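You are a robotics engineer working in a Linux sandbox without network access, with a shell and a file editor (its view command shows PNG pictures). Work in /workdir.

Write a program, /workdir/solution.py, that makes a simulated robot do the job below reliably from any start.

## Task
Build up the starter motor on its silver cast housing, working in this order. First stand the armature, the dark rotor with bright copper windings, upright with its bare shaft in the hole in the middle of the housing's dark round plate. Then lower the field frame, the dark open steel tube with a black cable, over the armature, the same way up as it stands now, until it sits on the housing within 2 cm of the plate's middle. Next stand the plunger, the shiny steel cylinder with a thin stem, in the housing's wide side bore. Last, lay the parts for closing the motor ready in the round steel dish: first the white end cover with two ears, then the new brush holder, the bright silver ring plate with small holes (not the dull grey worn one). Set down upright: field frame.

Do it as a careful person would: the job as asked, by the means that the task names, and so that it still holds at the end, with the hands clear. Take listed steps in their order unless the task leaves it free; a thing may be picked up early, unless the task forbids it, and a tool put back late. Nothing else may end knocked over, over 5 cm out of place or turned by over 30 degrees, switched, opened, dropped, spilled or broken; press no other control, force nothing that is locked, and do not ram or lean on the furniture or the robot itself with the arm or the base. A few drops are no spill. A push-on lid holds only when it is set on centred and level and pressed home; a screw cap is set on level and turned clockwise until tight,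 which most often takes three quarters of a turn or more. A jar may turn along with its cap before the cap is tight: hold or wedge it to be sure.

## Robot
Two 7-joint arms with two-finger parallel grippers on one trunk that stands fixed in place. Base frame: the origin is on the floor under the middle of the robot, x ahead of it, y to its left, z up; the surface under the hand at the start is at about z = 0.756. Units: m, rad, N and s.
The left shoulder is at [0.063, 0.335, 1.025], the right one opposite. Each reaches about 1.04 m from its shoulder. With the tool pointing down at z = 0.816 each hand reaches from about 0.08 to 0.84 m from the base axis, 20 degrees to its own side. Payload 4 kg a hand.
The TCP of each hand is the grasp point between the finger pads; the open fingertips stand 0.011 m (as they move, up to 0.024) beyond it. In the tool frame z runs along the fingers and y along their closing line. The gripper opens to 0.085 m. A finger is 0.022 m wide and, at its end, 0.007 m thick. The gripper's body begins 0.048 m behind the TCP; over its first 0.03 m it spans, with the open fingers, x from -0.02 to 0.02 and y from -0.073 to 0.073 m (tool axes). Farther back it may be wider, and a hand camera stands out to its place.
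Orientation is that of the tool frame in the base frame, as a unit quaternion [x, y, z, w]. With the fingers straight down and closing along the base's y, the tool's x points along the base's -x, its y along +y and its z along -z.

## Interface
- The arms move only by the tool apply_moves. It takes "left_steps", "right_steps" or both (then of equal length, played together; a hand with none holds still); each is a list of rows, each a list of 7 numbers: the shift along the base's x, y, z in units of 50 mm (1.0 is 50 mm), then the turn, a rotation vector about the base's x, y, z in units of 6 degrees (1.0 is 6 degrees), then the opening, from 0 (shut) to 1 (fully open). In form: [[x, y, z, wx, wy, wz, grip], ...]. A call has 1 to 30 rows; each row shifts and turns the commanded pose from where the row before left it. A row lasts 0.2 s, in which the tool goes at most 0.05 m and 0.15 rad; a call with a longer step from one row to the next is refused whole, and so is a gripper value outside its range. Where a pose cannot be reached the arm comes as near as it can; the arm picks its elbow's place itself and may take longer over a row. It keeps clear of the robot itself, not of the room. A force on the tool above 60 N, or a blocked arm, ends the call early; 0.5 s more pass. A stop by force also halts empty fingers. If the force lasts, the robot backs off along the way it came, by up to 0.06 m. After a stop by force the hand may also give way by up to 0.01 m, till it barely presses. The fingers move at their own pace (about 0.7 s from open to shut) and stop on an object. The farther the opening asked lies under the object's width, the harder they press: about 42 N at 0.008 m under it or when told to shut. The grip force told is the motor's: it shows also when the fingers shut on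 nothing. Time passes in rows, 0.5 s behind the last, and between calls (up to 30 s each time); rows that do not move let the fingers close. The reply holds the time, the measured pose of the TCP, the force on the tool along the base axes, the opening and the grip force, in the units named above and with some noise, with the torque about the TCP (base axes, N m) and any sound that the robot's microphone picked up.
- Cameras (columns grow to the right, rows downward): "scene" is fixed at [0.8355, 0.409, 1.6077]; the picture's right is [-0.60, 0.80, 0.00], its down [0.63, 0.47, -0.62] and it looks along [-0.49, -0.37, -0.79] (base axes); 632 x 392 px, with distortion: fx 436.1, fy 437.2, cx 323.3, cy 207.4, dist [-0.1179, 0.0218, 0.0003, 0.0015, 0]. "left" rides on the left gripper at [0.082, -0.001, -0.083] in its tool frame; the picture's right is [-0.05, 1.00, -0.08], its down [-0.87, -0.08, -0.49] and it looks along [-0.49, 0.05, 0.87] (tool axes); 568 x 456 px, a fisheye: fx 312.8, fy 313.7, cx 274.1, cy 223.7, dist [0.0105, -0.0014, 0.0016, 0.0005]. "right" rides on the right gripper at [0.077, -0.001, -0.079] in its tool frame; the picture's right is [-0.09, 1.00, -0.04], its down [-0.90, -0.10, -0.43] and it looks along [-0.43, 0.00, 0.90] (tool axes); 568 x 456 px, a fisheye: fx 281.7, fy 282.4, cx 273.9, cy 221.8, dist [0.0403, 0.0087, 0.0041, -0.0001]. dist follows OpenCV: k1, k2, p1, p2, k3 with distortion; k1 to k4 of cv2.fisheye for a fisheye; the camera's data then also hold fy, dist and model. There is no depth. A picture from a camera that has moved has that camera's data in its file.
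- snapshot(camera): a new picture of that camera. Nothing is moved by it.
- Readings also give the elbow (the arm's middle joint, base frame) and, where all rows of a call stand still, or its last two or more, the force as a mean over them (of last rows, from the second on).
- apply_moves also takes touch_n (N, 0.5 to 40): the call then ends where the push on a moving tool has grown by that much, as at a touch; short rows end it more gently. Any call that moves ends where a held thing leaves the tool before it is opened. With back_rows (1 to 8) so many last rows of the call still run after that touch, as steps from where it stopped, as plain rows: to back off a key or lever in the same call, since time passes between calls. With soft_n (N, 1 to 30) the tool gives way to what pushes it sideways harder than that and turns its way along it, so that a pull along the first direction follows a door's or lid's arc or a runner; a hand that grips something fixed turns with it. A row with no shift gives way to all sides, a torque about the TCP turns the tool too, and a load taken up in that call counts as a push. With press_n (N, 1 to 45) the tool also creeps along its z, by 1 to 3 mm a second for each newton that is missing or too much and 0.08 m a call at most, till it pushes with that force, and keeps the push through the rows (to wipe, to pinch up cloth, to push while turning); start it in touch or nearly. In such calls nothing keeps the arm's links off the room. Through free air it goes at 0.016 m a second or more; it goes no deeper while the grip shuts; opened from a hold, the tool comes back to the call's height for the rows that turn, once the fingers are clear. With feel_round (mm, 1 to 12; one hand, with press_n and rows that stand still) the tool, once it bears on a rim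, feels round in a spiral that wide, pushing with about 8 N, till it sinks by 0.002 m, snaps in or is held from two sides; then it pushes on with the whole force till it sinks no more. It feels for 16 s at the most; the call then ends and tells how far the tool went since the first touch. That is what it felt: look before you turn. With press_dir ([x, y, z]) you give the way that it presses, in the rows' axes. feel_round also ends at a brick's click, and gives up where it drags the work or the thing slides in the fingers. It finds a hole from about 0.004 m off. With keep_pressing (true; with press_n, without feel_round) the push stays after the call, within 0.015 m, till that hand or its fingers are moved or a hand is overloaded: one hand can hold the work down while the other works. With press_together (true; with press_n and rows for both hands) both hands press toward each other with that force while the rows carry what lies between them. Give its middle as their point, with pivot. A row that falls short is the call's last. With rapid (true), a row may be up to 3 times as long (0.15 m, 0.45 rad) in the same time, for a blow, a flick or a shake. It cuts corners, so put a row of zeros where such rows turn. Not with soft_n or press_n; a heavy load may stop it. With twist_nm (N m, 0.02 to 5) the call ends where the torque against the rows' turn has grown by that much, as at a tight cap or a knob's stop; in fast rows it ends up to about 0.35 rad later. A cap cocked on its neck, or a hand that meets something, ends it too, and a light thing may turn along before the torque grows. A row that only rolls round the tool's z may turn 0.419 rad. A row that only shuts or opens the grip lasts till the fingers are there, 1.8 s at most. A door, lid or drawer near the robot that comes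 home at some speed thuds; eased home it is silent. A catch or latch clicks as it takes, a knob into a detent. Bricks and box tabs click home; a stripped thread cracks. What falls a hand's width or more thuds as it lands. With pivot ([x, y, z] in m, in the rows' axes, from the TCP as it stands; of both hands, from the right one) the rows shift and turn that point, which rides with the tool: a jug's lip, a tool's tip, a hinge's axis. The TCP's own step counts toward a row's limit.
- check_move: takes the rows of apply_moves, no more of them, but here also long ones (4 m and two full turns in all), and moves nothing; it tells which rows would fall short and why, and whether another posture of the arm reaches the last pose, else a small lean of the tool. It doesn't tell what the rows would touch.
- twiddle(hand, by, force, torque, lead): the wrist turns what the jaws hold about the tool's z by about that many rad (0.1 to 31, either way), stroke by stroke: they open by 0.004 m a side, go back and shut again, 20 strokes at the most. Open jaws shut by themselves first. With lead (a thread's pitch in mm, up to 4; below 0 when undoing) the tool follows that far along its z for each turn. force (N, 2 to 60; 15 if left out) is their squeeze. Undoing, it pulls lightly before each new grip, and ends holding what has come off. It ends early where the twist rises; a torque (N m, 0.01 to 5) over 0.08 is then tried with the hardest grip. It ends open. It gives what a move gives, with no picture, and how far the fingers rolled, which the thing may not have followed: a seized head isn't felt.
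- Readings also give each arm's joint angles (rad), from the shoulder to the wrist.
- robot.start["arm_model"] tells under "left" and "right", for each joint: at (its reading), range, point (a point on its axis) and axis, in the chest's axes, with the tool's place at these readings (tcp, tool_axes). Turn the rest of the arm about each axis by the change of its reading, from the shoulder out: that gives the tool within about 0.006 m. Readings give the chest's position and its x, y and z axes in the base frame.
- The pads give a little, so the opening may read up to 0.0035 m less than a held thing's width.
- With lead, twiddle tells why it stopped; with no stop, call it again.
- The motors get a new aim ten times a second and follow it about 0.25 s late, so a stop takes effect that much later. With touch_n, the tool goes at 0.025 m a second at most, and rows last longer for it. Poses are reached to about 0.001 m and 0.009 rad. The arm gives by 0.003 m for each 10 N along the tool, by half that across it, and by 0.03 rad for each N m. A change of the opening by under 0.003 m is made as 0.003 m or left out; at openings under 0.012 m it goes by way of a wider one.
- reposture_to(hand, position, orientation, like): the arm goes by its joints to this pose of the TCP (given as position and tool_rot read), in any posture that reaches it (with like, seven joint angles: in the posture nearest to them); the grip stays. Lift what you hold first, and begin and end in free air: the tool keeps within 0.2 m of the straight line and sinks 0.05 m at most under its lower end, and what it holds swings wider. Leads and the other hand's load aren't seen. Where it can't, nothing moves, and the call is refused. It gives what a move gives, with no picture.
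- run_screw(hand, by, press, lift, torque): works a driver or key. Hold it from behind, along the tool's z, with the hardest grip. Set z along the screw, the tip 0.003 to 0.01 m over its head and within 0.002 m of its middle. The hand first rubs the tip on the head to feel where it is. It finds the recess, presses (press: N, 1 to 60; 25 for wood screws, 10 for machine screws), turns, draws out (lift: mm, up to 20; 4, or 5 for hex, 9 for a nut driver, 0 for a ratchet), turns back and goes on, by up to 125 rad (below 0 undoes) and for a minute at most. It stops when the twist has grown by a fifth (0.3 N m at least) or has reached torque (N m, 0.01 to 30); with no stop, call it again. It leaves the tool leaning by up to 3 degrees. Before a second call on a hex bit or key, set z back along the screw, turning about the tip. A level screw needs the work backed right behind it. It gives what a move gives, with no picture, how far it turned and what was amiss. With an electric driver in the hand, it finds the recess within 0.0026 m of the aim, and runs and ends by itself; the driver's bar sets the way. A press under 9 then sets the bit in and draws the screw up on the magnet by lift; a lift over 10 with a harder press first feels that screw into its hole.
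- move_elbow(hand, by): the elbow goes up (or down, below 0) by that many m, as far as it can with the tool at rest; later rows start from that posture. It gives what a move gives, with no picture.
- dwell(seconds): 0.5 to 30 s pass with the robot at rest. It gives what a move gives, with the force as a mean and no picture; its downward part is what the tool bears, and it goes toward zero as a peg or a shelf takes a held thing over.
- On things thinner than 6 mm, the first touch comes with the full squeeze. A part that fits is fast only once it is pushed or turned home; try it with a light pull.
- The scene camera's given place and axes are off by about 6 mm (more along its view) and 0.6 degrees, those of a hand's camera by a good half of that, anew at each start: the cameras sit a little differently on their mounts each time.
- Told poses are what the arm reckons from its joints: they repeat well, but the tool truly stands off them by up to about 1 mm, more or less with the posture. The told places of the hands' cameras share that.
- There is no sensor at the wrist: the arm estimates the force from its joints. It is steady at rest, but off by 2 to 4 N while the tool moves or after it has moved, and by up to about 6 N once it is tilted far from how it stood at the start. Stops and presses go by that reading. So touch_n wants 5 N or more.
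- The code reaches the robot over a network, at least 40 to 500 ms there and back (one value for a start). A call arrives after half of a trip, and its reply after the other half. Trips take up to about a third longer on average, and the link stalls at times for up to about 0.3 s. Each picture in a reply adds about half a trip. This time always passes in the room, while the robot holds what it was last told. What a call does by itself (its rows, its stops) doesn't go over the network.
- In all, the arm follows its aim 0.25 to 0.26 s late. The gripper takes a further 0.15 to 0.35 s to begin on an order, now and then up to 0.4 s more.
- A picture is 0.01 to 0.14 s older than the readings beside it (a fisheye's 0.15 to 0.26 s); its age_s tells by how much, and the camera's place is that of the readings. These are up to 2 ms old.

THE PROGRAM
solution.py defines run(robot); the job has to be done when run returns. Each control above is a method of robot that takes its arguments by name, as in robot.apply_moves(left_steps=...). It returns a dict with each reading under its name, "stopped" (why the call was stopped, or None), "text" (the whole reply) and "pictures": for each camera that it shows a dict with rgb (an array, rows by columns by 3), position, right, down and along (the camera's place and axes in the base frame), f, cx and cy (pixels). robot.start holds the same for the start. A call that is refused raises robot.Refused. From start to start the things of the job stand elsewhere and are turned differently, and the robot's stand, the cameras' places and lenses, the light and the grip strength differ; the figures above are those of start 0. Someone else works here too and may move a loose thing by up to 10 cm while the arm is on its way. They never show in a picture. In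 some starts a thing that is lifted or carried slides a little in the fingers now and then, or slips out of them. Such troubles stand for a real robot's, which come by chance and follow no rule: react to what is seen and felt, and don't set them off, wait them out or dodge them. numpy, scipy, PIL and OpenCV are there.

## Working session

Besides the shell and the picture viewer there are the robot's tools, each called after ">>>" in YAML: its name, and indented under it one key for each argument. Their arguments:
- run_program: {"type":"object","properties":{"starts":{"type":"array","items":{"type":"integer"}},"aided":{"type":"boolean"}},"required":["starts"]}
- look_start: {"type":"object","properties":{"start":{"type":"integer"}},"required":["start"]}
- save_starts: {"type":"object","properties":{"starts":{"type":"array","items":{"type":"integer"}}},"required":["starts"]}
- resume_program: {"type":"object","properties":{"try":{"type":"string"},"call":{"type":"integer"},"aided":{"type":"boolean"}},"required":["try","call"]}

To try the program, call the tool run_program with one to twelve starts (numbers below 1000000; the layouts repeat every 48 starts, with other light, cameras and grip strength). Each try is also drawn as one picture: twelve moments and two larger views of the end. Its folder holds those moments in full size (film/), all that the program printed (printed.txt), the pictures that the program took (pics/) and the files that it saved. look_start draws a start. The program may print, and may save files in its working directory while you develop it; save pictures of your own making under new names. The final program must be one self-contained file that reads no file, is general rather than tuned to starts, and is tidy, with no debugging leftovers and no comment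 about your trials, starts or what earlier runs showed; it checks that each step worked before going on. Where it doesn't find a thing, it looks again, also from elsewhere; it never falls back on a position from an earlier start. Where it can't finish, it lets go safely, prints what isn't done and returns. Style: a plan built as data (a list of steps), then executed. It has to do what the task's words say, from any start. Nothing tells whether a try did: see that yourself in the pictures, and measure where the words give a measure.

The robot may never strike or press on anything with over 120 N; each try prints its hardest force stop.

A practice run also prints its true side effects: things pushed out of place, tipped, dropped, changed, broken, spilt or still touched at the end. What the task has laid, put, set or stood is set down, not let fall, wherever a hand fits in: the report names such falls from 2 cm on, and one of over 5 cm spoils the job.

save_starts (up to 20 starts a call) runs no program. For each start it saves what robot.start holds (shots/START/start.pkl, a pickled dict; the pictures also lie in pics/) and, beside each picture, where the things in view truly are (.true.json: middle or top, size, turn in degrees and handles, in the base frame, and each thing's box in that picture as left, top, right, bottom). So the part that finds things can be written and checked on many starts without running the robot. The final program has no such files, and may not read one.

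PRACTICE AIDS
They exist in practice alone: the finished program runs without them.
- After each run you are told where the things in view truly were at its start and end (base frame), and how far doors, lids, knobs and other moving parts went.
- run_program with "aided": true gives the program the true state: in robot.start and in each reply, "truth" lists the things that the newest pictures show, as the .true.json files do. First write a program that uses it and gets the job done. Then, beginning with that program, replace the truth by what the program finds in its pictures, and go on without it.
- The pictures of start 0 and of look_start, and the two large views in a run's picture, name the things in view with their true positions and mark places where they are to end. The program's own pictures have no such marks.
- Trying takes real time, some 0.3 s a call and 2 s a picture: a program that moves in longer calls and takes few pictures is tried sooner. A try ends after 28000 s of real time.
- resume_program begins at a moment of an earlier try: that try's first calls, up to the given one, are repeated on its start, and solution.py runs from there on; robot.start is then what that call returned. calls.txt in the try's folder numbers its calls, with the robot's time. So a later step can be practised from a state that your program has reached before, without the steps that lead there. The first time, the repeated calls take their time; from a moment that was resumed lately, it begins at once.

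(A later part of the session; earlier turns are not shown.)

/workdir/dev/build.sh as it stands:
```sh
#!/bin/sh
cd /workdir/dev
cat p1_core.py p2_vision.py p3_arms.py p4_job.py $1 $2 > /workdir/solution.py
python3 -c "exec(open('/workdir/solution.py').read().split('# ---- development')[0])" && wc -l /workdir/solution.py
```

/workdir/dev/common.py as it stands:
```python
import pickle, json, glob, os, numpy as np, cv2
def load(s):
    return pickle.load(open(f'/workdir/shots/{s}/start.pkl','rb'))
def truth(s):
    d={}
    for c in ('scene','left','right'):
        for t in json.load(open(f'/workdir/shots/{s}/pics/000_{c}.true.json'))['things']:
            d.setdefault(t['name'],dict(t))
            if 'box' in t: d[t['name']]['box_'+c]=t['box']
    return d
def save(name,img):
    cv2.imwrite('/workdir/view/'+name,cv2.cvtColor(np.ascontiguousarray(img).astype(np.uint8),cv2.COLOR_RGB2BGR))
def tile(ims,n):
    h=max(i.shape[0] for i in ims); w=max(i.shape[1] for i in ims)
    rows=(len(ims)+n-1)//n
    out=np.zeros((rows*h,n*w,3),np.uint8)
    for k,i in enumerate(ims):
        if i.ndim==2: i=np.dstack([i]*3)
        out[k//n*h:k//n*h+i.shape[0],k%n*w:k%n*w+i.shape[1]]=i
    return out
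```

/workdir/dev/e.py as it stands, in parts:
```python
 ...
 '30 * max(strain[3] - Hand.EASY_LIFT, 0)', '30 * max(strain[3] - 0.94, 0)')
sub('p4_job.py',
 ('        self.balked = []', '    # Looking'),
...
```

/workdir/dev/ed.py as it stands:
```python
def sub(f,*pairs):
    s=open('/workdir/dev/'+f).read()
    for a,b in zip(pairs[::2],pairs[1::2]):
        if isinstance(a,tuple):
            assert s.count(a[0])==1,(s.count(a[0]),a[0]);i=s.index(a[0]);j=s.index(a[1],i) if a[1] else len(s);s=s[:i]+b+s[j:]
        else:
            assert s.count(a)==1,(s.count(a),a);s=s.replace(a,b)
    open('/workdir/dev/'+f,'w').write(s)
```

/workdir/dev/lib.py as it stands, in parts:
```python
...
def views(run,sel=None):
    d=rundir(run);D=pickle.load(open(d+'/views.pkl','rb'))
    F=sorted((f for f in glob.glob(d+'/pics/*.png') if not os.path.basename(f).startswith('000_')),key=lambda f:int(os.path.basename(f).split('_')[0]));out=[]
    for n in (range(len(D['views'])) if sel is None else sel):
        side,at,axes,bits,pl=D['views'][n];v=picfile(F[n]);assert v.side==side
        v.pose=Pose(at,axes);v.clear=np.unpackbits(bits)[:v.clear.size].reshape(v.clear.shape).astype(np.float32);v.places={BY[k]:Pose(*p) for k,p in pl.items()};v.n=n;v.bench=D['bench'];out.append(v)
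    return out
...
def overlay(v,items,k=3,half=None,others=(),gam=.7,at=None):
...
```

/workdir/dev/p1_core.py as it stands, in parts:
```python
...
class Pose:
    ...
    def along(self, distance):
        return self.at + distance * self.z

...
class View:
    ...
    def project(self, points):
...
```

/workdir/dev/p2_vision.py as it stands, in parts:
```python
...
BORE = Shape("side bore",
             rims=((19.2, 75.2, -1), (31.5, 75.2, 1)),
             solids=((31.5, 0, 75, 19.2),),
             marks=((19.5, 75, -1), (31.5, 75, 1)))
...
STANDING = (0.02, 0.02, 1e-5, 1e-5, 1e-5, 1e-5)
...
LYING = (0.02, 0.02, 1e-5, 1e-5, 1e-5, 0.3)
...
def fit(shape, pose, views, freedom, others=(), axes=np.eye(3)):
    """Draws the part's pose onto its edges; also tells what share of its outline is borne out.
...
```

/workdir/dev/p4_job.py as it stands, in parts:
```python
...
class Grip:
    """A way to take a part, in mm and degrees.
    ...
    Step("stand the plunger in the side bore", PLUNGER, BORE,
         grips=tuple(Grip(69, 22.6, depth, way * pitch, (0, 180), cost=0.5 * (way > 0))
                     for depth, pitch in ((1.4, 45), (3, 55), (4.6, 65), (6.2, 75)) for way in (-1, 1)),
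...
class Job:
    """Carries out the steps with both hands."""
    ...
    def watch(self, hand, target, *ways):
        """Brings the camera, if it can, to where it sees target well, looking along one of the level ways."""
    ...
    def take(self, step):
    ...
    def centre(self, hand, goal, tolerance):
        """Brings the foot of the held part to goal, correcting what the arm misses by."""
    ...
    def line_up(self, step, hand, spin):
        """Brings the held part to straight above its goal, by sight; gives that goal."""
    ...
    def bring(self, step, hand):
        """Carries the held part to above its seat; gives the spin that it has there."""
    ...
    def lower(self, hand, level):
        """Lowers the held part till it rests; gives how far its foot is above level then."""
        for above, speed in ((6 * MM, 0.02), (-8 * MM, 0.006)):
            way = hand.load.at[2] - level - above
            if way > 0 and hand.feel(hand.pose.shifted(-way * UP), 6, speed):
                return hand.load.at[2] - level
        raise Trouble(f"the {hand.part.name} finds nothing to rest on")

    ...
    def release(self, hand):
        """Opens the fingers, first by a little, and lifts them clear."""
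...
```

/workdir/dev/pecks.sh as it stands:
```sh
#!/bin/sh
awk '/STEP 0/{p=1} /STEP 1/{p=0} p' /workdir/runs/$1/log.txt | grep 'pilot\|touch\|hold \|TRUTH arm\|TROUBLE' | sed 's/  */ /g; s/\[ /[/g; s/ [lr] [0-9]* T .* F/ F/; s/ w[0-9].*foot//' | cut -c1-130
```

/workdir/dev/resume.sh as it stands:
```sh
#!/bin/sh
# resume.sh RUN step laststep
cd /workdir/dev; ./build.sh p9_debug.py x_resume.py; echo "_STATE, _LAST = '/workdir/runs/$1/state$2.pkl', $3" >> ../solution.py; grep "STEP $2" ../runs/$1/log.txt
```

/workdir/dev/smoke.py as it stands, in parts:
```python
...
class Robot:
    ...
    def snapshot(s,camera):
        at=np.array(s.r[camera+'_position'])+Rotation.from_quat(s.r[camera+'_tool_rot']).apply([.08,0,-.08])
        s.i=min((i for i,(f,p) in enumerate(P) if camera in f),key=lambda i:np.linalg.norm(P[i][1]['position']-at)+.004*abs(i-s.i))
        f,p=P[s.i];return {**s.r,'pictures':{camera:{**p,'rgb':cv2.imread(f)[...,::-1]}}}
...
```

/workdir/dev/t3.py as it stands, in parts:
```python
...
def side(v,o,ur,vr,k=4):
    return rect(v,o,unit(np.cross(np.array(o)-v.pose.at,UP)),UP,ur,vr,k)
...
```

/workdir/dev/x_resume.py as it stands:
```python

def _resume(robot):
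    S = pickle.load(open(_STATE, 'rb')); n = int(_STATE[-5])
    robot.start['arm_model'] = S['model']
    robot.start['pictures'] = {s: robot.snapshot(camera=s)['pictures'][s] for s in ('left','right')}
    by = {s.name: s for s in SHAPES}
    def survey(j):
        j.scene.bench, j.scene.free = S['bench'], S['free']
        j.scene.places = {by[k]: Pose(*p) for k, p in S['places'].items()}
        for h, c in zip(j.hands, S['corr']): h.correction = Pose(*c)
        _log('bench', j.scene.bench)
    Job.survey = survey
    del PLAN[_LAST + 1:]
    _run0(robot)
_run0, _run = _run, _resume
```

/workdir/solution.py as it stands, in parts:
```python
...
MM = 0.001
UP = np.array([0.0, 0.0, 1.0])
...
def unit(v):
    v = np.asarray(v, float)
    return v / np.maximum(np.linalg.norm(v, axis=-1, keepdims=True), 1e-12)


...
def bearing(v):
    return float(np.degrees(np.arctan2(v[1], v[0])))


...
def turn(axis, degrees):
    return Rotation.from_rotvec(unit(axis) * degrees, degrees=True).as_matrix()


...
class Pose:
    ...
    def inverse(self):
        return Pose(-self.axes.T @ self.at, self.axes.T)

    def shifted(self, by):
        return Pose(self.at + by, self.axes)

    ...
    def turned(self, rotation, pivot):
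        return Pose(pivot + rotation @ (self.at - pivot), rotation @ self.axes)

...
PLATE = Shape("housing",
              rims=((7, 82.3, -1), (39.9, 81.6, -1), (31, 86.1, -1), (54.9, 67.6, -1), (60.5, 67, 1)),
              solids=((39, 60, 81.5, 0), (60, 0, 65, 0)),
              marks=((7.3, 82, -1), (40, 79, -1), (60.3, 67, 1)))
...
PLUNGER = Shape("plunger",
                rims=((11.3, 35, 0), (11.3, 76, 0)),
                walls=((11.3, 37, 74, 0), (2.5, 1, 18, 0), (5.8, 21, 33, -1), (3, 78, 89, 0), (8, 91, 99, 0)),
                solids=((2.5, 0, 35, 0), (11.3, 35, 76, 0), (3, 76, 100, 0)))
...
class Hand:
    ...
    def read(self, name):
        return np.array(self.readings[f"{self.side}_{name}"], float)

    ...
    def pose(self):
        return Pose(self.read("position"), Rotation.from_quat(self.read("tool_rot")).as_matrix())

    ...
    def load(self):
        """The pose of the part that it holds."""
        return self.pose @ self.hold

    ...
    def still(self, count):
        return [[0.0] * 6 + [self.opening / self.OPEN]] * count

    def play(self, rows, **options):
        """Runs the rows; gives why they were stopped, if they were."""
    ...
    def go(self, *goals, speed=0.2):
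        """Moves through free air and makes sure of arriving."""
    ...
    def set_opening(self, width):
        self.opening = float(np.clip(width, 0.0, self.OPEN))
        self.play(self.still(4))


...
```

```bash
cd /workdir/dev && grep 'confirm side\|touch\|TRUTH drive\|hold ' ../runs/023_start25/log.txt | sed 's/  */ /g; s/\[ /[/g; s/ [lr] [0-9]* T .* F/ F/; s/ w[0-9].*foot//' | cut -c1-130 | head -40; python3 - <<'EOF'
from lib import *
V=views('023_start25')
print([(v.n,v.side[0]) for v in V])
ims=[overlay(v,[(BORE,v.places[BORE])],k=5,half=55,gam=.6,at=v.places[BORE].along(.06)) for v in (V[1],V[2])]
save('a.png',np.hstack(ims))
EOF
```

```text
 252.7 confirm side bore [0.74] [0.3 0. 0. ]
 252.7 TRUTH drive housing [0.582, -0.127, 0.803] -94.0 0 [0.76, 0.846]
 252.7 hold [-56.5 0.4 60.4] z[47. 0.4 -32.8] x0 -> [-56.3 0.2 60.5] z[46.8 0.4 -33.1] x0 [0.81, 0.81, 0.67, 0.56, 0.54, 0.54]
 261.2 F [-1.2 -0.5 4.5] [560.9 -66.4 779.8] z[-0.5 0.3 57.3] x-72 touch
 275.6 confirm side bore [0.7] [0. -0. -0.]
 275.6 TRUTH drive housing [0.582, -0.127, 0.803] -94.0 0 [0.76, 0.846]
 275.6 hold [-57.6 0.3 60.7] z[46.8 -0.1 -33. ] x0 -> [-56.7 0.2 60. ] z[46.8 -0.1 -33.1] x0 [0.64, 0.62, 0.48, 0.47, 0.46, 0.46]
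 289.4 F [-1.3 -1.5 4. ] [561. -66. 780.2] z[-0.1 -0.1 57.3] x-72 touch
 303.9 confirm side bore [0.71] [-0.1 -0.1 0. ]
 303.9 TRUTH drive housing [0.582, -0.127, 0.803] -94.0 0 [0.76, 0.846]
 303.9 hold [-58.2 0.8 60.4] z[46.9 -0.1 -33. ] x1 -> [-57.1 0.6 59.9] z[46.7 -0.1 -33.2] x1 [0.64, 0.62, 0.51, 0.5, 0.49, 0.48]
 319.2 F [-2.8 0.4 2.6] [554.4 -62.1 776.7] z[0.1 -1.1 57.3] x-71 touch
 332.4 F [-3. -2.1 2.8] [560.5 -66. 776.2] z[0.4 -1.1 57.3] x-72 touch
 349.2 confirm side bore [0.75] [-0.6 -0.4 0. ]
 349.2 TRUTH drive housing [0.582, -0.127, 0.803] -93.0 0 [0.76, 0.846]
 349.2 hold [-55.2 0.2 58.6] z[47. -0. -32.8] x1 -> [-52.9 -0.2 60.5] z[45. -0. -35.4] x1 [0.8, 0.79, 0.76, 0.74, 0.55, 0.53]
 357.2 confirm side bore [0.78] [-0.1 0.1 0. ]
 357.2 TRUTH drive housing [0.582, -0.127, 0.803] -93.0 0 [0.76, 0.846]
 357.2 hold [-52.9 -0.2 60.5] z[45. -0. -35.4] x1 -> [-53.4 -0.3 60.3] z[45. -0. -35.5] x1 [0.81, 0.8, 0.55, 0.54, 0.52, 0.51]
 365.3 F [-2.9 1.2 4.8] [560.3 -66.5 779.7] z[-0.1 -0.2 57.3] x-71 touch
 382.3 confirm side bore [0.74] [0. -0. 0.]
 382.3 TRUTH drive housing [0.582, -0.127, 0.803] -93.0 0 [0.76, 0.846]
 382.3 hold [-54.7 0.9 60.7] z[45.7 -0.1 -34.5] x2 -> [-53.3 1. 60.5] z[44.6 -0.1 -35.9] x2 [0.71, 0.7, 0.53, 0.52, 0.51, 0.5]
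 399.6 F [-5. -1.8 0.4] [557.1 -65.2 781.9] z[-0.6 -0.7 57.3] x-71 touch
 417.2 F [-2.2 -1.9 1.3] [559.6 -66.7 783.1] z[-0.5 0.8 57.3] x-72 touch
 435.4 F [-3.4 -1.3 1.5] [560.2 -66.5 783.7] z[0.5 -1.1 57.3] x-71 touch
 448.8 F [-1.2 -1.5 2.7] [559.6 -66.2 783.7] z[-0.9 1.1 57.3] x-72 touch
 466.2 F [-1.3 -0.3 2. ] [560.4 -66.9 783.5] z[-0.3 0.2 57.3] x-72 touch
 478.5 F [-3.1 -0.9 2.8] [559.9 -66.6 783.8] z[0.7 -1.9 57.3] x-72 touch
 494.2 confirm side bore [0.79] [-3.3 0.7 0. ]
 494.2 TRUTH drive housing [0.582, -0.125, 0.803] -90.0 0 [0.76, 0.846]
 494.2 hold [-56.6 0.1 64.1] z[44.9 0. -35.6] x1 -> [-56.1 0.2 64.1] z[44.3 0. -36.4] x1 [0.84, 0.83, 0.71, 0.56, 0.54, 0.52]
 502.0 F [-1.8 -0.7 3. ] [557.2 -66.1 779.5] z[-0.4 0. 57.3] x-72 touch
 514.3 F [-2.4 0.1 2.3] [556.8 -65.5 779.5] z[-0.6 1.7 57.3] x-72 touch
 527.7 F [-1.9 -0.3 3.6] [557.1 -66.1 779.3] z[-0.3 -0.4 57.3] x-72 touch
 543.8 F [-1.4 -2. 2.1] [556.5 -65.4 779.4] z[0.2 0.6 57.3] x-72 touch
 560.5 F [-0.9 -1.1 3. ] [557.2 -65.9 779.3] z[0.3 -0.8 57.3] x-72 touch
 572.7 F [-1.2 -1.1 3.7] [557.4 -65.4 779.2] z[-0.5 0.8 57.3] x-72 touch
 591.0 F [-1.8 -0.9 2.8] [556.7 -65.9 779.1] z[0.4 -1.3 57.3] x-72 touch
 603.5 F [-1.5 -0.4 3.3] [556.1 -64.7 779.2] z[-0.2 1.2 57.3] x-72 touchTraceback (most recent call last):
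  File "<stdin>", line 2, in <module>
  File "/workdir/dev/lib.py", line 16, in views
    side,at,axes,bits,pl=D['views'][n];v=picfile(F[n]);assert v.side==side
                                                              ^^^^^^^^^^^^
AssertionError
```

View /workdir/view/a.png

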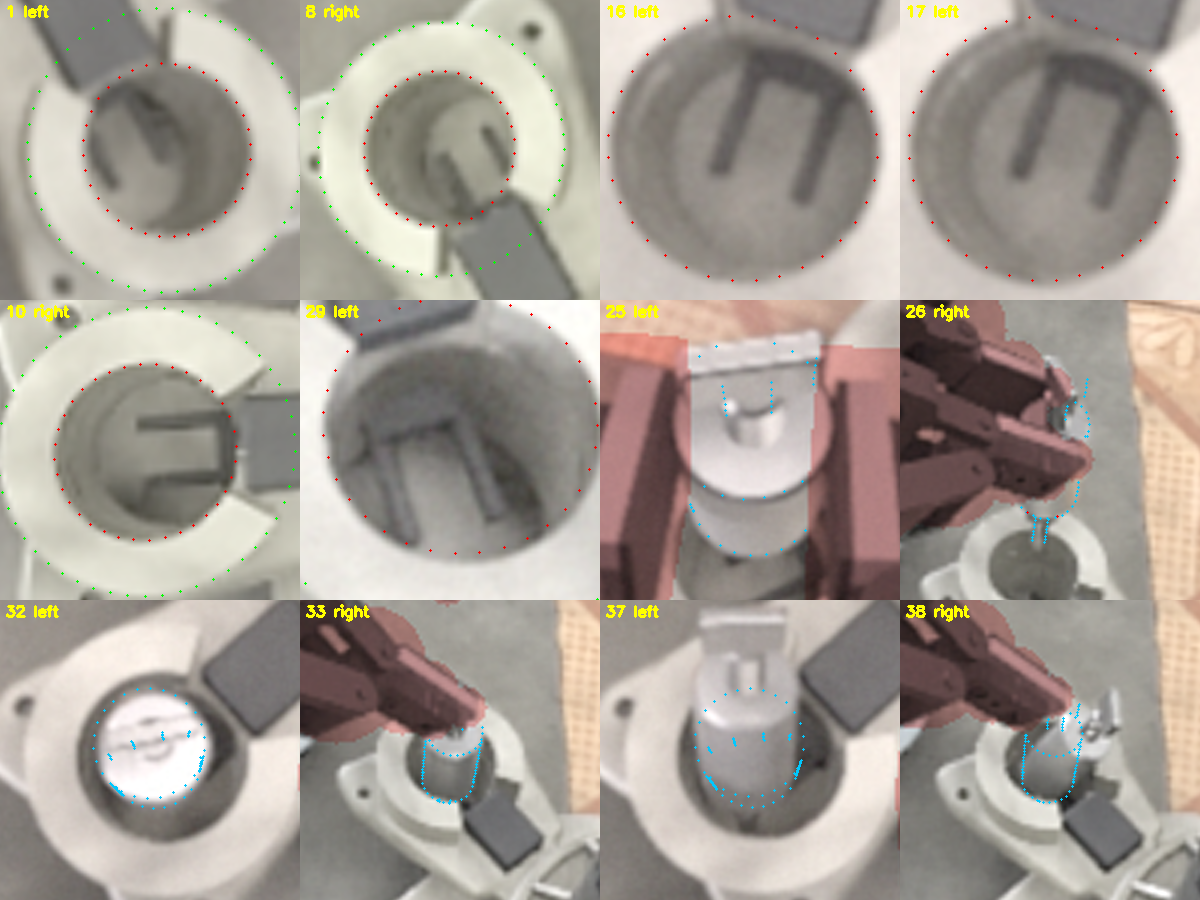

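```bash
cd /workdir/dev && python3 - <<'EOF'
from ed import sub
sub('p4_job.py','Grip(69, 22.6,','Grip(71.5, 22.6,')
EOF
cat > x_pl2.py <<'EOF'

def _exp(j, step):
    if step.part is not PLUNGER: return
    def tr(h): return next(t for c in ('scene', h.side) for t in h.robot.snapshot(camera=c)['truth'] if t['name'] == 'solenoid plunger')
    s0 = bearing(j.scene.places[PLATE].at - j.scene.places[BORE].at) + 60; object.__setattr__(step, 'spins', (s0, s0 + 180))
    hand = j.take(step); spin = j.bring(step, hand)
    goal = step.goal(j.scene.places[step.seat], spin)
    j.watch(hand.other, (hand.load.at + goal.at) / 2, hand.pose.axes[:, 1], -hand.pose.axes[:, 1])
    goal = j.line_up(step, hand, spin)
    way = unit(hand.pose.z * [1, 1, 0]); side = np.cross(UP, way); out = []
    for d in (0, .7, 1.4, 2.1, 3, -.7, -1.4, -2.1, -3):
        j.centre(hand, goal.shifted(8 * MM * UP + d * MM * side), .4 * MM)
        left = j.lower(hand, goal.at[2]); out.append(f"{(hand.load.at - goal.at) @ side * 1000:.1f}:{left*1000:.1f}/F{hand.read('wrist_force')[2]:.0f}")
        hand.go(hand.pose.shifted(6 * MM * UP), speed=.02)
    print(*out)
    for d in (0, .6, -.6, 1.2, -1.2, 0, 2, -2, 3, -3):
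        j.centre(hand, goal.shifted(8 * MM * UP + d * MM * side), .4 * MM)
        left = j.lower(hand, goal.at[2]); p0, w = hand.load, hand.width; res = []
        for rep in range(2):
            hand.part = None; hand.set_opening(w + .004); t = tr(hand); off = (np.array(t['centre']) - p0.at) * 1000
            res.append(f"tilt {t['tilt']} off {off @ way:.0f},{off @ side:.0f} z{t['foot_top_z'][1]}")
            hand.set_opening(.0076); hand.part = PLUNGER
        print(f"at {(p0.at - goal.at) @ side * 1000:.1f} left {left*1000:.1f}", *res)
        hand.go(hand.pose.shifted(6 * MM * UP), speed=.02)
    j.lower(hand, goal.at[2]); j.release(hand)
Job.carry_out = _exp
EOF
./resume.sh 020_start25 2 2; cat x_pl2.py >> ../solution.py
```

```text
1348 /workdir/solution.py
 206.2 STEP 2 plunger call 103
```

>>> resume_program:
  try: "020_start25"
  call: 103
  aided: true

```text
start 25: the program ran to its end; ended at 526 s after 212 calls; force stops 0; side effects: none; picture: runs/024_start25/film.png
truly, at the start (base frame, m): armature middle [0.54, -0.336, 0.865], turned 139.0 degrees; housing bearing bore top [0.597, -0.175, 0.8], turned -94.0 degrees; field frame middle [0.61, 0.037, 0.827], turned 165.0 degrees; field frame seat top [0.597, -0.175, 0.842], turned -94.0 degrees; solenoid plunger middle [0.458, -0.262, 0.771], turned -92.0 degrees; plunger bore top [0.56, -0.065, 0.778], turned -94.0 degrees; end cover middle [0.704, 0.243, 0.779], turned -80.0 degrees; screw dish top [0.564, 0.219, 0.774], turned 78.0 degrees; brush holder middle [0.501, 0.031, 0.769], turned 91.0 degrees; drive housing middle [0.582, -0.127, 0.803], turned -94.0 degrees; field lead middle [0.572, 0.09, 0.801]; number one carbon brush middle [0.501, 0.052, 0.768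], slid to -0.0 (shut 0.0, open 0.007); steel parts dish middle [0.564, 0.219, 0.781], turned 78.0 degrees; number four carbon brush middle [0.522, 0.031, 0.768], slid to -0.0 (shut 0.0, open 0.007)
truly, at the end (base frame, m): armature middle [0.597, -0.175, 0.905], turned 138.0 degrees; housing bearing bore top [0.596, -0.175, 0.8], turned -94.0 degrees; field frame middle [0.589, -0.178, 0.909], turned -153.0 degrees; field frame seat top [0.596, -0.175, 0.842], turned -94.0 degrees; solenoid plunger middle [0.564, -0.065, 0.828], turned -67.0 degrees; plunger bore top [0.56, -0.065, 0.778], turned -94.0 degrees; end cover middle [0.704, 0.243, 0.779], turned -80.0 degrees; screw dish top [0.564, 0.219, 0.774], turned 78.0 degrees; brush holder middle [0.501, 0.031, 0.769], turned 91.0 degrees; empty pail middle [0.56, 0.563, 0.886], turned 51.0 degrees; empty pail handle middle [0.612, 0.626, 0.917], turned to -0.0 degrees (shut 0.0, open 236.0)
truly, parts that move: number one carbon brush slides from 0 (shut) to 7 (open) mm: -0 at the start, -0 to -0 on the way, -0 at the end; number four carbon brush slides from 0 (shut) to 7 (open) mm: -0 at the start, -0 to -0 on the way, -0 at the end; shift lever turns from 0 (shut) to 25 (open) degrees: -0 at the start, -0 to 1.9 on the way, -0 at the end; number two carbon brush slides from 0 (shut) to 7 (open) mm: -0 at the start, -0 to -0 on the way, -0 at the end; empty pail handle turns from 0 (shut) to 236 (open) degrees: -0 at the start, -0 to -0 on the way, -0 at the end; number three carbon brush slides from 0 (shut) to 7 (open) mm: -0 at the start, -0 to -0 on the way, -0 at the end
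done: stand the armature in the hole of the housing's plate
done: lower the field frame over the armature
0.3:-1.3/F3 0.5:-1.0/F4 1.5:-1.2/F4 2.5:-0.8/F1 3.2:-1.0/F3 -0.7:-0.9/F3 -1.3:-1.2/F4 -1.6:-0.9/F3 -3.1:-1.0/F1
at -0.3 left -1.0 tilt 2 off -1,-1 z0.879 tilt 2 off -1,-1 z0.879
at 0.8 left -0.7 tilt 3 off -2,-2 z0.879 tilt 3 off -2,-2 z0.879
at -0.6 left -0.8 tilt 0 off -3,1 z0.879 tilt 0 off -3,1 z0.879
at 1.5 left -0.7 tilt 3 off -2,-1 z0.879 tilt 3 off -2,-1 z0.879
at -1.3 left -0.2 tilt 0 off -2,-1 z0.879 tilt 0 off -2,-1 z0.879
at 0.2 left -0.0 tilt 0 off -1,-0 z0.879 tilt 0 off -1,-0 z0.879
at 1.6 left -0.4 tilt 1 off -2,-1 z0.879 tilt 2 off -2,-1 z0.879
at -2.1 left -0.0 tilt 2 off -1,0 z0.879 tilt 2 off -1,0 z0.879
at 4.0 left 0.1 tilt 2 off -2,-2 z0.879 tilt 2 off -2,-2 z0.879
at -3.0 left 0.6 tilt 0 off -2,-0 z0.879 tilt 0 off -2,1 z0.879
done: stand the plunger in the side bore
```

```bash
cd /workdir/dev && python3 - <<'EOF'
from ed import sub
sub('x_pl2.py', ("    for d in (0, .7,", "    j.lower(hand, goal.at[2]); j.release"),
'''    for fwd in (0, 3, 3):
        for style in ('direct', 'two', 'back'):
            res = []
            for rep in range(4):
                j.centre(hand, goal.shifted(6 * MM * UP), .6 * MM)
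                left = j.lower(hand, goal.at[2]); w = hand.width
                if style == 'back': hand.go(hand.pose.shifted(.8 * MM * UP), speed=.004)
                p0 = hand.load; hand.part = None
                if style == 'two': hand.set_opening(w - .0005)
                hand.set_opening(w + .004); hand.play(hand.still(4)); t = tr(hand); off = (np.array(t['centre']) - p0.at) * 1000
                res.append(f"{t['tilt']}({off @ way:.0f},{off @ side:.0f};{p0.z @ side * 57.3:.1f})")
                if rep == 3 and style == 'back':
                    hand.go(hand.pose.shifted(3 * MM * way), speed=.01); hand.hold = hand.pose.inverse() @ p0
                hand.set_opening(.0076); hand.part = PLUNGER
                hand.go(hand.pose.shifted(5 * MM * UP), speed=.02)
            print(fwd, style, *res)
''')
EOF
./resume.sh 020_start25 2 2; cat x_pl2.py >> ../solution.py; grep 'hold \|confirm' ../runs/024_start25/log.txt | sed 's/  */ /g'
```

```text
1348 /workdir/solution.py
 206.2 STEP 2 plunger call 103
 228.4 confirm plunger [0.58] [-1.9 1.6 0. ]
 256.1 confirm side bore [0.72] [ 0.1 0.3 -0. ]
 256.1 hold [-58.2 0.4 61.2] z[ 47. -0.5 -32.7] x-1 -> [-60.5 0.1 64.1] z[ 46.4 -0.5 -33.7] x-1 [0.71, 0.71, 0.68, 0.68, 0.6, 0.58]
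```

>>> resume_program:
  try: "020_start25"
  call: 103
  aided: true

```text
start 25: the program ran to its end; ended at 757 s after 383 calls; force stops 0; side effects: none; picture: runs/025_start25/film.png
truly, at the start (base frame, m): armature middle [0.54, -0.336, 0.865], turned 139.0 degrees; housing bearing bore top [0.597, -0.175, 0.8], turned -94.0 degrees; field frame middle [0.61, 0.037, 0.827], turned 165.0 degrees; field frame seat top [0.597, -0.175, 0.842], turned -94.0 degrees; solenoid plunger middle [0.458, -0.262, 0.771], turned -92.0 degrees; plunger bore top [0.56, -0.065, 0.778], turned -94.0 degrees; end cover middle [0.704, 0.243, 0.779], turned -80.0 degrees; screw dish top [0.564, 0.219, 0.774], turned 78.0 degrees; brush holder middle [0.501, 0.031, 0.769], turned 91.0 degrees; drive housing middle [0.582, -0.127, 0.803], turned -94.0 degrees; field lead middle [0.572, 0.09, 0.801]; number one carbon brush middle [0.501, 0.052, 0.768], slid to -0.0 (shut 0.0, open 0.007); steel parts dish middle [0.564, 0.219, 0.781], turned 78.0 degrees; number four carbon brush middle [0.522, 0.031, 0.768], slid to -0.0 (shut 0.0, open 0.007)
truly, at the end (base frame, m): armature middle [0.597, -0.176, 0.905], turned 138.0 degrees; housing bearing bore top [0.597, -0.175, 0.8], turned -94.0 degrees; field frame middle [0.59, -0.179, 0.909], turned -153.0 degrees; field frame seat top [0.597, -0.175, 0.842], turned -94.0 degrees; solenoid plunger middle [0.559, -0.057, 0.829], turned -72.0 degrees; plunger bore top [0.561, -0.065, 0.778], turned -94.0 degrees; end cover middle [0.704, 0.243, 0.779], turned -80.0 degrees; screw dish top [0.564, 0.219, 0.774], turned 78.0 degrees; brush holder middle [0.501, 0.031, 0.769], turned 91.0 degrees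; empty pail middle [0.56, 0.563, 0.886], turned 51.0 degrees; empty pail handle middle [0.612, 0.626, 0.917], turned to -0.0 degrees (shut 0.0, open 236.0)
truly, parts that move: number one carbon brush slides from 0 (shut) to 7 (open) mm: -0 at the start, -0 to -0 on the way, -0 at the end; number four carbon brush slides from 0 (shut) to 7 (open) mm: -0 at the start, -0 to -0 on the way, -0 at the end; shift lever turns from 0 (shut) to 25 (open) degrees: -0 at the start, -0 to -0 on the way, -0 at the end; number two carbon brush slides from 0 (shut) to 7 (open) mm: -0 at the start, -0 to -0 on the way, -0 at the end; empty pail handle turns from 0 (shut) to 236 (open) degrees: -0 at the start, -0 to -0 on the way, -0 at the end; number three carbon brush slides from 0 (shut) to 7 (open) mm: -0 at the start, -0 to -0 on the way, -0 at the end
done: stand the armature in the hole of the housing's plate
done: lower the field frame over the armature
0 direct 3(-1,-0;0.2) 3(-1,-0;0.0) 3(-1,-1;0.1) 3(-1,-1;0.1)
0 two 3(-1,-1;0.0) 3(-0,-1;-0.4) 3(-1,-0;0.1) 3(-1,-0;0.2)
0 back 4(-0,-2;-0.4) 3(-0,-0;0.1) 3(-1,-1;0.0) 3(-1,-0;0.0)
3 direct 3(-1,-1;0.0) 3(-1,-1;0.0) 0(-1,1;0.0) 0(-1,1;0.0)
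3 two 4(-0,-2;-0.1) 4(-0,-1;-0.0) 0(0,-0;-0.1) 3(-1,-2;0.0)
3 back 0(-1,0;0.0) 0(-1,0;-0.1) 0(-1,0;0.3) 0(-0,0;-0.1)
3 direct 3(-1,-1;-0.1) 0(-1,0;0.3) 0(-1,0;-0.1) 6(-2,-2;-0.8)
3 two 3(-3,-0;0.8) 5(-3,-1;-0.3) 4(-3,-0;0.3) 4(-4,-1;-0.1)
3 back 4(-4,-1;-0.2) 5(-5,-1;-0.3) 4(-4,0;0.1) 1(-6,3;0.2)
done: stand the plunger in the side bore
```

```bash
cd /workdir/dev && python3 - <<'EOF'
from ed import sub
sub('x_pl2.py', ("    for fwd in", "    j.lower(hand, goal.at[2]); j.release"),
'''    for gap, push in ((1.2, 0), (4, 1), (1.2, 1), (4, 0), (.7, 0), (4, 2), (1.2, 2), (4, -1), (1.2, -1), (1.2, 0)):
            res = []
            for rep in range(3):
                j.centre(hand, goal.shifted(6 * MM * UP), .6 * MM)
                left = j.lower(hand, goal.at[2]); w = hand.width; p0 = hand.load
                if push: hand.go(hand.pose.turned(turn(np.cross(UP, side), push), p0.at), speed=.004)
                p0 = hand.load; hand.part = None
                hand.set_opening(w + gap * MM); g = hand.width - w; hand.play(hand.still(3)); t0 = tr(hand)
                if gap < 3: hand.set_opening(w + .005)
                hand.play(hand.still(3)); t = tr(hand); off = (np.array(t['centre']) - p0.at) * 1000
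                res.append(f"{t0['tilt']}>{t['tilt']}({off @ way:.0f},{off @ side:.0f};{p0.z @ side * 57.3:.1f})")
                hand.set_opening(.0076); hand.part = PLUNGER
                hand.go(hand.pose.shifted(5 * MM * UP), speed=.02); res[-1] += f"h{tr(hand)['tilt']}"
            print(gap, f'{g*1000:.1f}', push, *res)
''')
EOF
./resume.sh 020_start25 2 2; cat x_pl2.py >> ../solution.py
```

```text
1348 /workdir/solution.py
 206.2 STEP 2 plunger call 103
```

>>> resume_program:
  try: "020_start25"
  call: 103
  aided: true

```text
start 25: the program ran to its end; ended at 719 s after 408 calls; force stops 0; side effects: none; picture: runs/026_start25/film.png
truly, at the start (base frame, m): armature middle [0.54, -0.336, 0.865], turned 139.0 degrees; housing bearing bore top [0.597, -0.175, 0.8], turned -94.0 degrees; field frame middle [0.61, 0.037, 0.827], turned 165.0 degrees; field frame seat top [0.597, -0.175, 0.842], turned -94.0 degrees; solenoid plunger middle [0.458, -0.262, 0.771], turned -92.0 degrees; plunger bore top [0.56, -0.065, 0.778], turned -94.0 degrees; end cover middle [0.704, 0.243, 0.779], turned -80.0 degrees; screw dish top [0.564, 0.219, 0.774], turned 78.0 degrees; brush holder middle [0.501, 0.031, 0.769], turned 91.0 degrees; drive housing middle [0.582, -0.127, 0.803], turned -94.0 degrees; field lead middle [0.572, 0.09, 0.801]; number one carbon brush middle [0.501, 0.052, 0.768], slid to -0.0 (shut 0.0, open 0.007); steel parts dish middle [0.564, 0.219, 0.781], turned 78.0 degrees; number four carbon brush middle [0.522, 0.031, 0.768], slid to -0.0 (shut 0.0, open 0.007)
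truly, at the end (base frame, m): armature middle [0.597, -0.176, 0.905], turned 138.0 degrees; housing bearing bore top [0.597, -0.175, 0.8], turned -94.0 degrees; field frame middle [0.59, -0.179, 0.909], turned -153.0 degrees; field frame seat top [0.597, -0.175, 0.842], turned -94.0 degrees; solenoid plunger middle [0.554, -0.065, 0.827], turned -71.0 degrees; plunger bore top [0.56, -0.065, 0.778], turned -94.0 degrees; end cover middle [0.704, 0.243, 0.779], turned -80.0 degrees; screw dish top [0.564, 0.219, 0.774], turned 78.0 degrees; brush holder middle [0.501, 0.031, 0.769], turned 91.0 degrees; empty pail middle [0.56, 0.563, 0.886], turned 51.0 degrees; empty pail handle middle [0.612, 0.626, 0.917], turned to -0.0 degrees (shut 0.0, open 236.0)
truly, parts that move: number one carbon brush slides from 0 (shut) to 7 (open) mm: -0 at the start, -0 to -0 on the way, -0 at the end; number four carbon brush slides from 0 (shut) to 7 (open) mm: -0 at the start, -0 to -0 on the way, -0 at the end; shift lever turns from 0 (shut) to 25 (open) degrees: -0 at the start, -0 to -0 on the way, -0 at the end; number two carbon brush slides from 0 (shut) to 7 (open) mm: -0 at the start, -0 to -0 on the way, -0 at the end; empty pail handle turns from 0 (shut) to 236 (open) degrees: -0 at the start, -0 to -0 on the way, -0 at the end; number three carbon brush slides from 0 (shut) to 7 (open) mm: -0 at the start, -0 to -0 on the way, -0 at the end
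done: stand the armature in the hole of the housing's plate
done: lower the field frame over the armature
1.2 1.0 0 0>0(-0,1;0.3)h1 0>0(-0,0;0.1)h1 2>4(-1,-2;-0.4)h2
4 4.0 1 2>2(-0,-0;1.1)h0 2>2(1,-1;1.0)h0 2>2(-0,0;1.2)h0
1.2 1.4 1 0>2(1,-0;0.9)h0 0>2(0,-0;1.2)h0 0>2(1,-1;1.0)h0
4 4.4 0 3>3(1,-2;-0.0)h1 3>3(1,-2;-0.1)h1 3>3(-1,-1;-0.1)h1
0.7 1.0 0 1>3(0,-1;0.3)h1 2>4(-0,-2;-0.3)h2 2>4(1,-2;0.1)h1
4 4.0 2 2>2(2,0;1.8)h0 1>1(1,1;2.4)h1 2>2(1,0;1.7)h0
1.2 1.0 2 0>2(1,1;2.2)h1 0>2(1,0;1.8)h1 0>2(1,0;2.4)h1
4 4.0 -1 5>5(0,-2;-0.9)h3 5>5(1,-2;-1.0)h3 5>5(0,-2;-1.0)h3
1.2 1.0 -1 4>5(0,-2;-0.7)h3 4>5(1,-2;-0.7)h2 3>5(-1,-2;-1.0)h3
1.2 1.0 0 2>4(-1,-1;-0.1)h1 0>0(-1,0;-0.1)h1 2>4(-0,-2;-0.2)h2
done: stand the plunger in the side bore
```

```bash
cd /workdir/dev && python3 - <<'EOF'
from ed import sub
sub('lib.py', "key=lambda f:int(os.path.basename(f).split('_')[0]));out=[]", "key=lambda f:int(os.path.basename(f).split('_')[0]));out=[]\n    F=[f for f in F if 'scene' not in f][0 if 'bundle' in open(d+'/log.txt').read() else 2:]")
EOF
python3 - <<'EOF'
from lib import *
ims=[]
for r in ('023','024','025','026'):
    V=views(r+'_start25',[1,2]);v=V[0];p=v.places[PLUNGER];oth=[(s,q) for s,q in v.places.items() if s is not PLUNGER]
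    side=unit(np.cross(UP,v.places[PLATE].at-v.places[BORE].at));ax=turn(UP,bearing(side)-90)
    b=fit(BORE,v.places[BORE],V[:1],STANDING,[(s,q) for s,q in v.places.items() if s is not BORE])[0]
    for fr in ((.005,.0003,.005,.002,.05,.002),(.005,.0005,.005,.03,.05,.002),(.005,.002,.005,.03,.05,.002)):
        q,sh=fit(PLUNGER,p,V,fr,oth,ax)
        print(r,'lateral at 20, 72:',np.array([(q.along(h)-p.along(h))@side for h in (.02,.072)])*1000,round(sh,2),end=' | ')
    print()
    if r in('024','025'): ims.append(overlay(v,[(PLUNGER,q),(BORE,b)],k=4,half=62,gam=.9,at=p.along(.04)))
save('a.png',np.hstack(ims))
EOF
```

```text
Traceback (most recent call last):
  File "<stdin>", line 4, in <module>
  File "/workdir/dev/lib.py", line 17, in views
    side,at,axes,bits,pl=D['views'][n];v=picfile(F[n]);assert v.side==side
                                                              ^^^^^^^^^^^^
AssertionError
```

View /workdir/view/a.png

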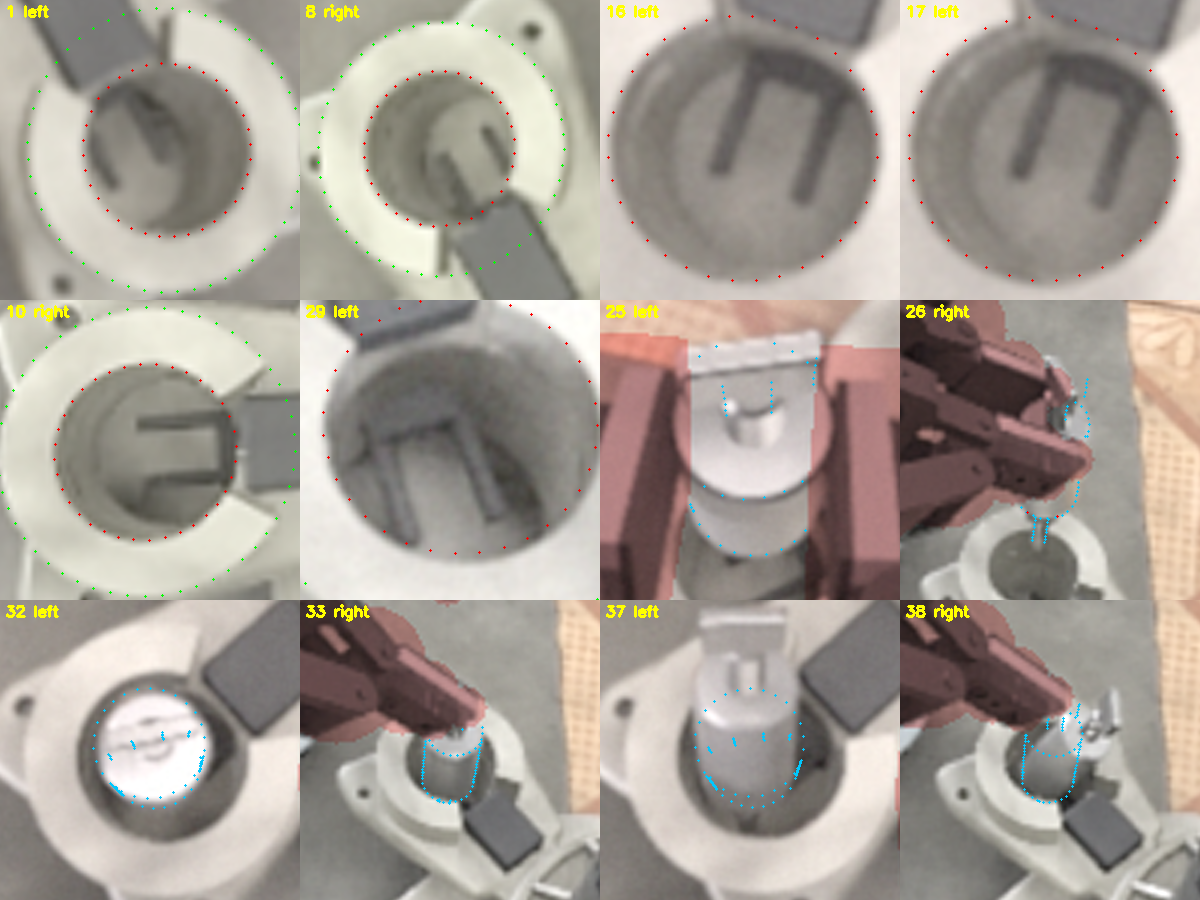

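```bash
cd /workdir/dev && ls ../runs/024_start25/pics/*.png | xargs -n1 basename | tr '\n' ' ' | cut -c1-700
```

```text
129_right.png 130_left.png 131_right.png 140_left.png 154_left.png 155_right.png 230_scene.png 233_scene.png 243_scene.png 246_scene.png 254_scene.png 257_scene.png 264_scene.png 267_scene.png 275_scene.png 278_scene.png 285_scene.png 288_scene.png 295_scene.png 298_scene.png 306_scene.png 309_scene.png 321_scene.png 324_scene.png 334_scene.png 337_scene.png 
```

```bash
cd /workdir/dev && python3 - <<'EOF'
from ed import sub
sub('lib.py', "[0 if 'bundle' in open(d+'/log.txt').read() else 2:]", "[-len(D['views']):]")
EOF
python3 - <<'EOF'
from lib import *
ims=[]
for r in ('023','024','025','026'):
    V=views(r+'_start25',[1,2]);v=V[0];p=v.places[PLUNGER];oth=[(s,q) for s,q in v.places.items() if s is not PLUNGER]
    side=unit(np.cross(UP,v.places[PLATE].at-v.places[BORE].at));ax=turn(UP,bearing(side)-90)
    b=fit(BORE,v.places[BORE],V[:1],STANDING,[(s,q) for s,q in v.places.items() if s is not BORE])[0]
    for fr in ((.005,.0003,.005,.002,.05,.002),(.005,.0005,.005,.03,.05,.002),(.005,.002,.005,.03,.05,.002)):
        q,sh=fit(PLUNGER,p,V,fr,oth,ax)
        print(r,'lateral at 20, 72:',np.array([(q.along(h)-p.along(h))@side for h in (.02,.072)])*1000,round(sh,2),end=' | ')
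    print()
    if r in('024','025'): ims.append(overlay(v,[(PLUNGER,q),(BORE,b)],k=4,half=62,gam=.9,at=p.along(.04)))
save('a.png',np.hstack(ims))
EOF
```

```text
023 lateral at 20, 72: [0.2 0.2] 0.8 | 023 lateral at 20, 72: [1.1 0.5] 0.81 | 023 lateral at 20, 72: [1.1 1.7] 0.81 | 
024 lateral at 20, 72: [0.2 0.2] 0.69 | 024 lateral at 20, 72: [ 1.2 -0.4] 0.7 | 024 lateral at 20, 72: [ 1.3 -0.4] 0.69 | 
025 lateral at 20, 72: [0.4 0.4] 0.52 | 025 lateral at 20, 72: [1.7 0.2] 0.68 | 025 lateral at 20, 72: [1.5 1.3] 0.71 | 
026 lateral at 20, 72: [0.3 0.3] 0.73 | 026 lateral at 20, 72: [0.8 0.8] 0.8 | 026 lateral at 20, 72: [1.3 1.1] 0.79 | 
```

View /workdir/view/a.png

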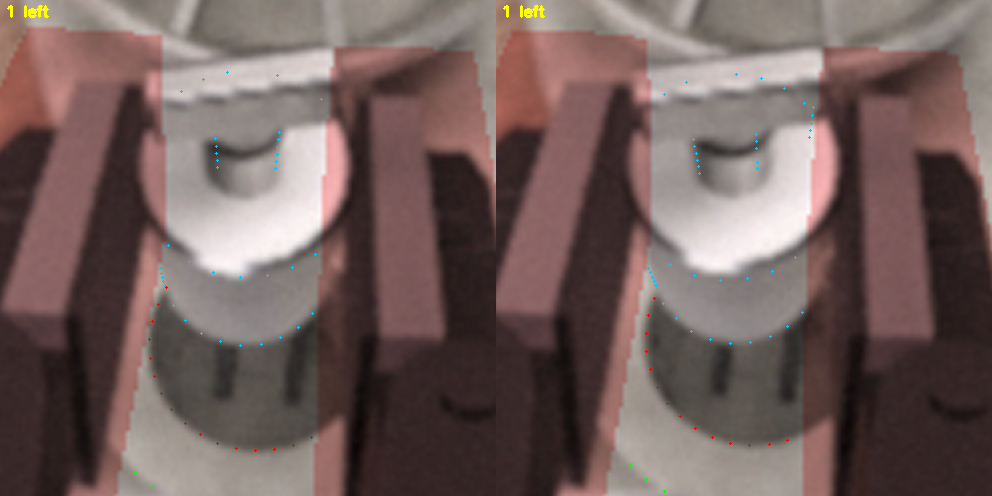

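```bash
cd /workdir/dev && python3 - <<'EOF'
from lib import *
ims=[]
for r,n in (('024_start25',0),('020_start0',26)):
    v=views(r,[n])[0];p=fit(PLUNGER,v.places[PLUNGER],[v],LYING)[0]
    eye=p.inverse()(v.pose.at);lat=unit(np.cross(UP,eye))
    h,w=np.meshgrid(np.arange(-8,108,.1),np.arange(-16,16,.1))
    pts=p((h[...,None]*UP+w[...,None]*lat)*MM);im=cv2.remap(v.rgb,v.project(pts).astype(np.float32),None,cv2.INTER_CUBIC)
    for a in range(0,101,10):
        for b in range(-15,16,5): cv2.circle(im,(a*10+80,b*10+160),1,(255,0,0),-1)
    ims.append(im)
save('a.png',np.vstack(ims))
EOF
```

```text
(no output)
```

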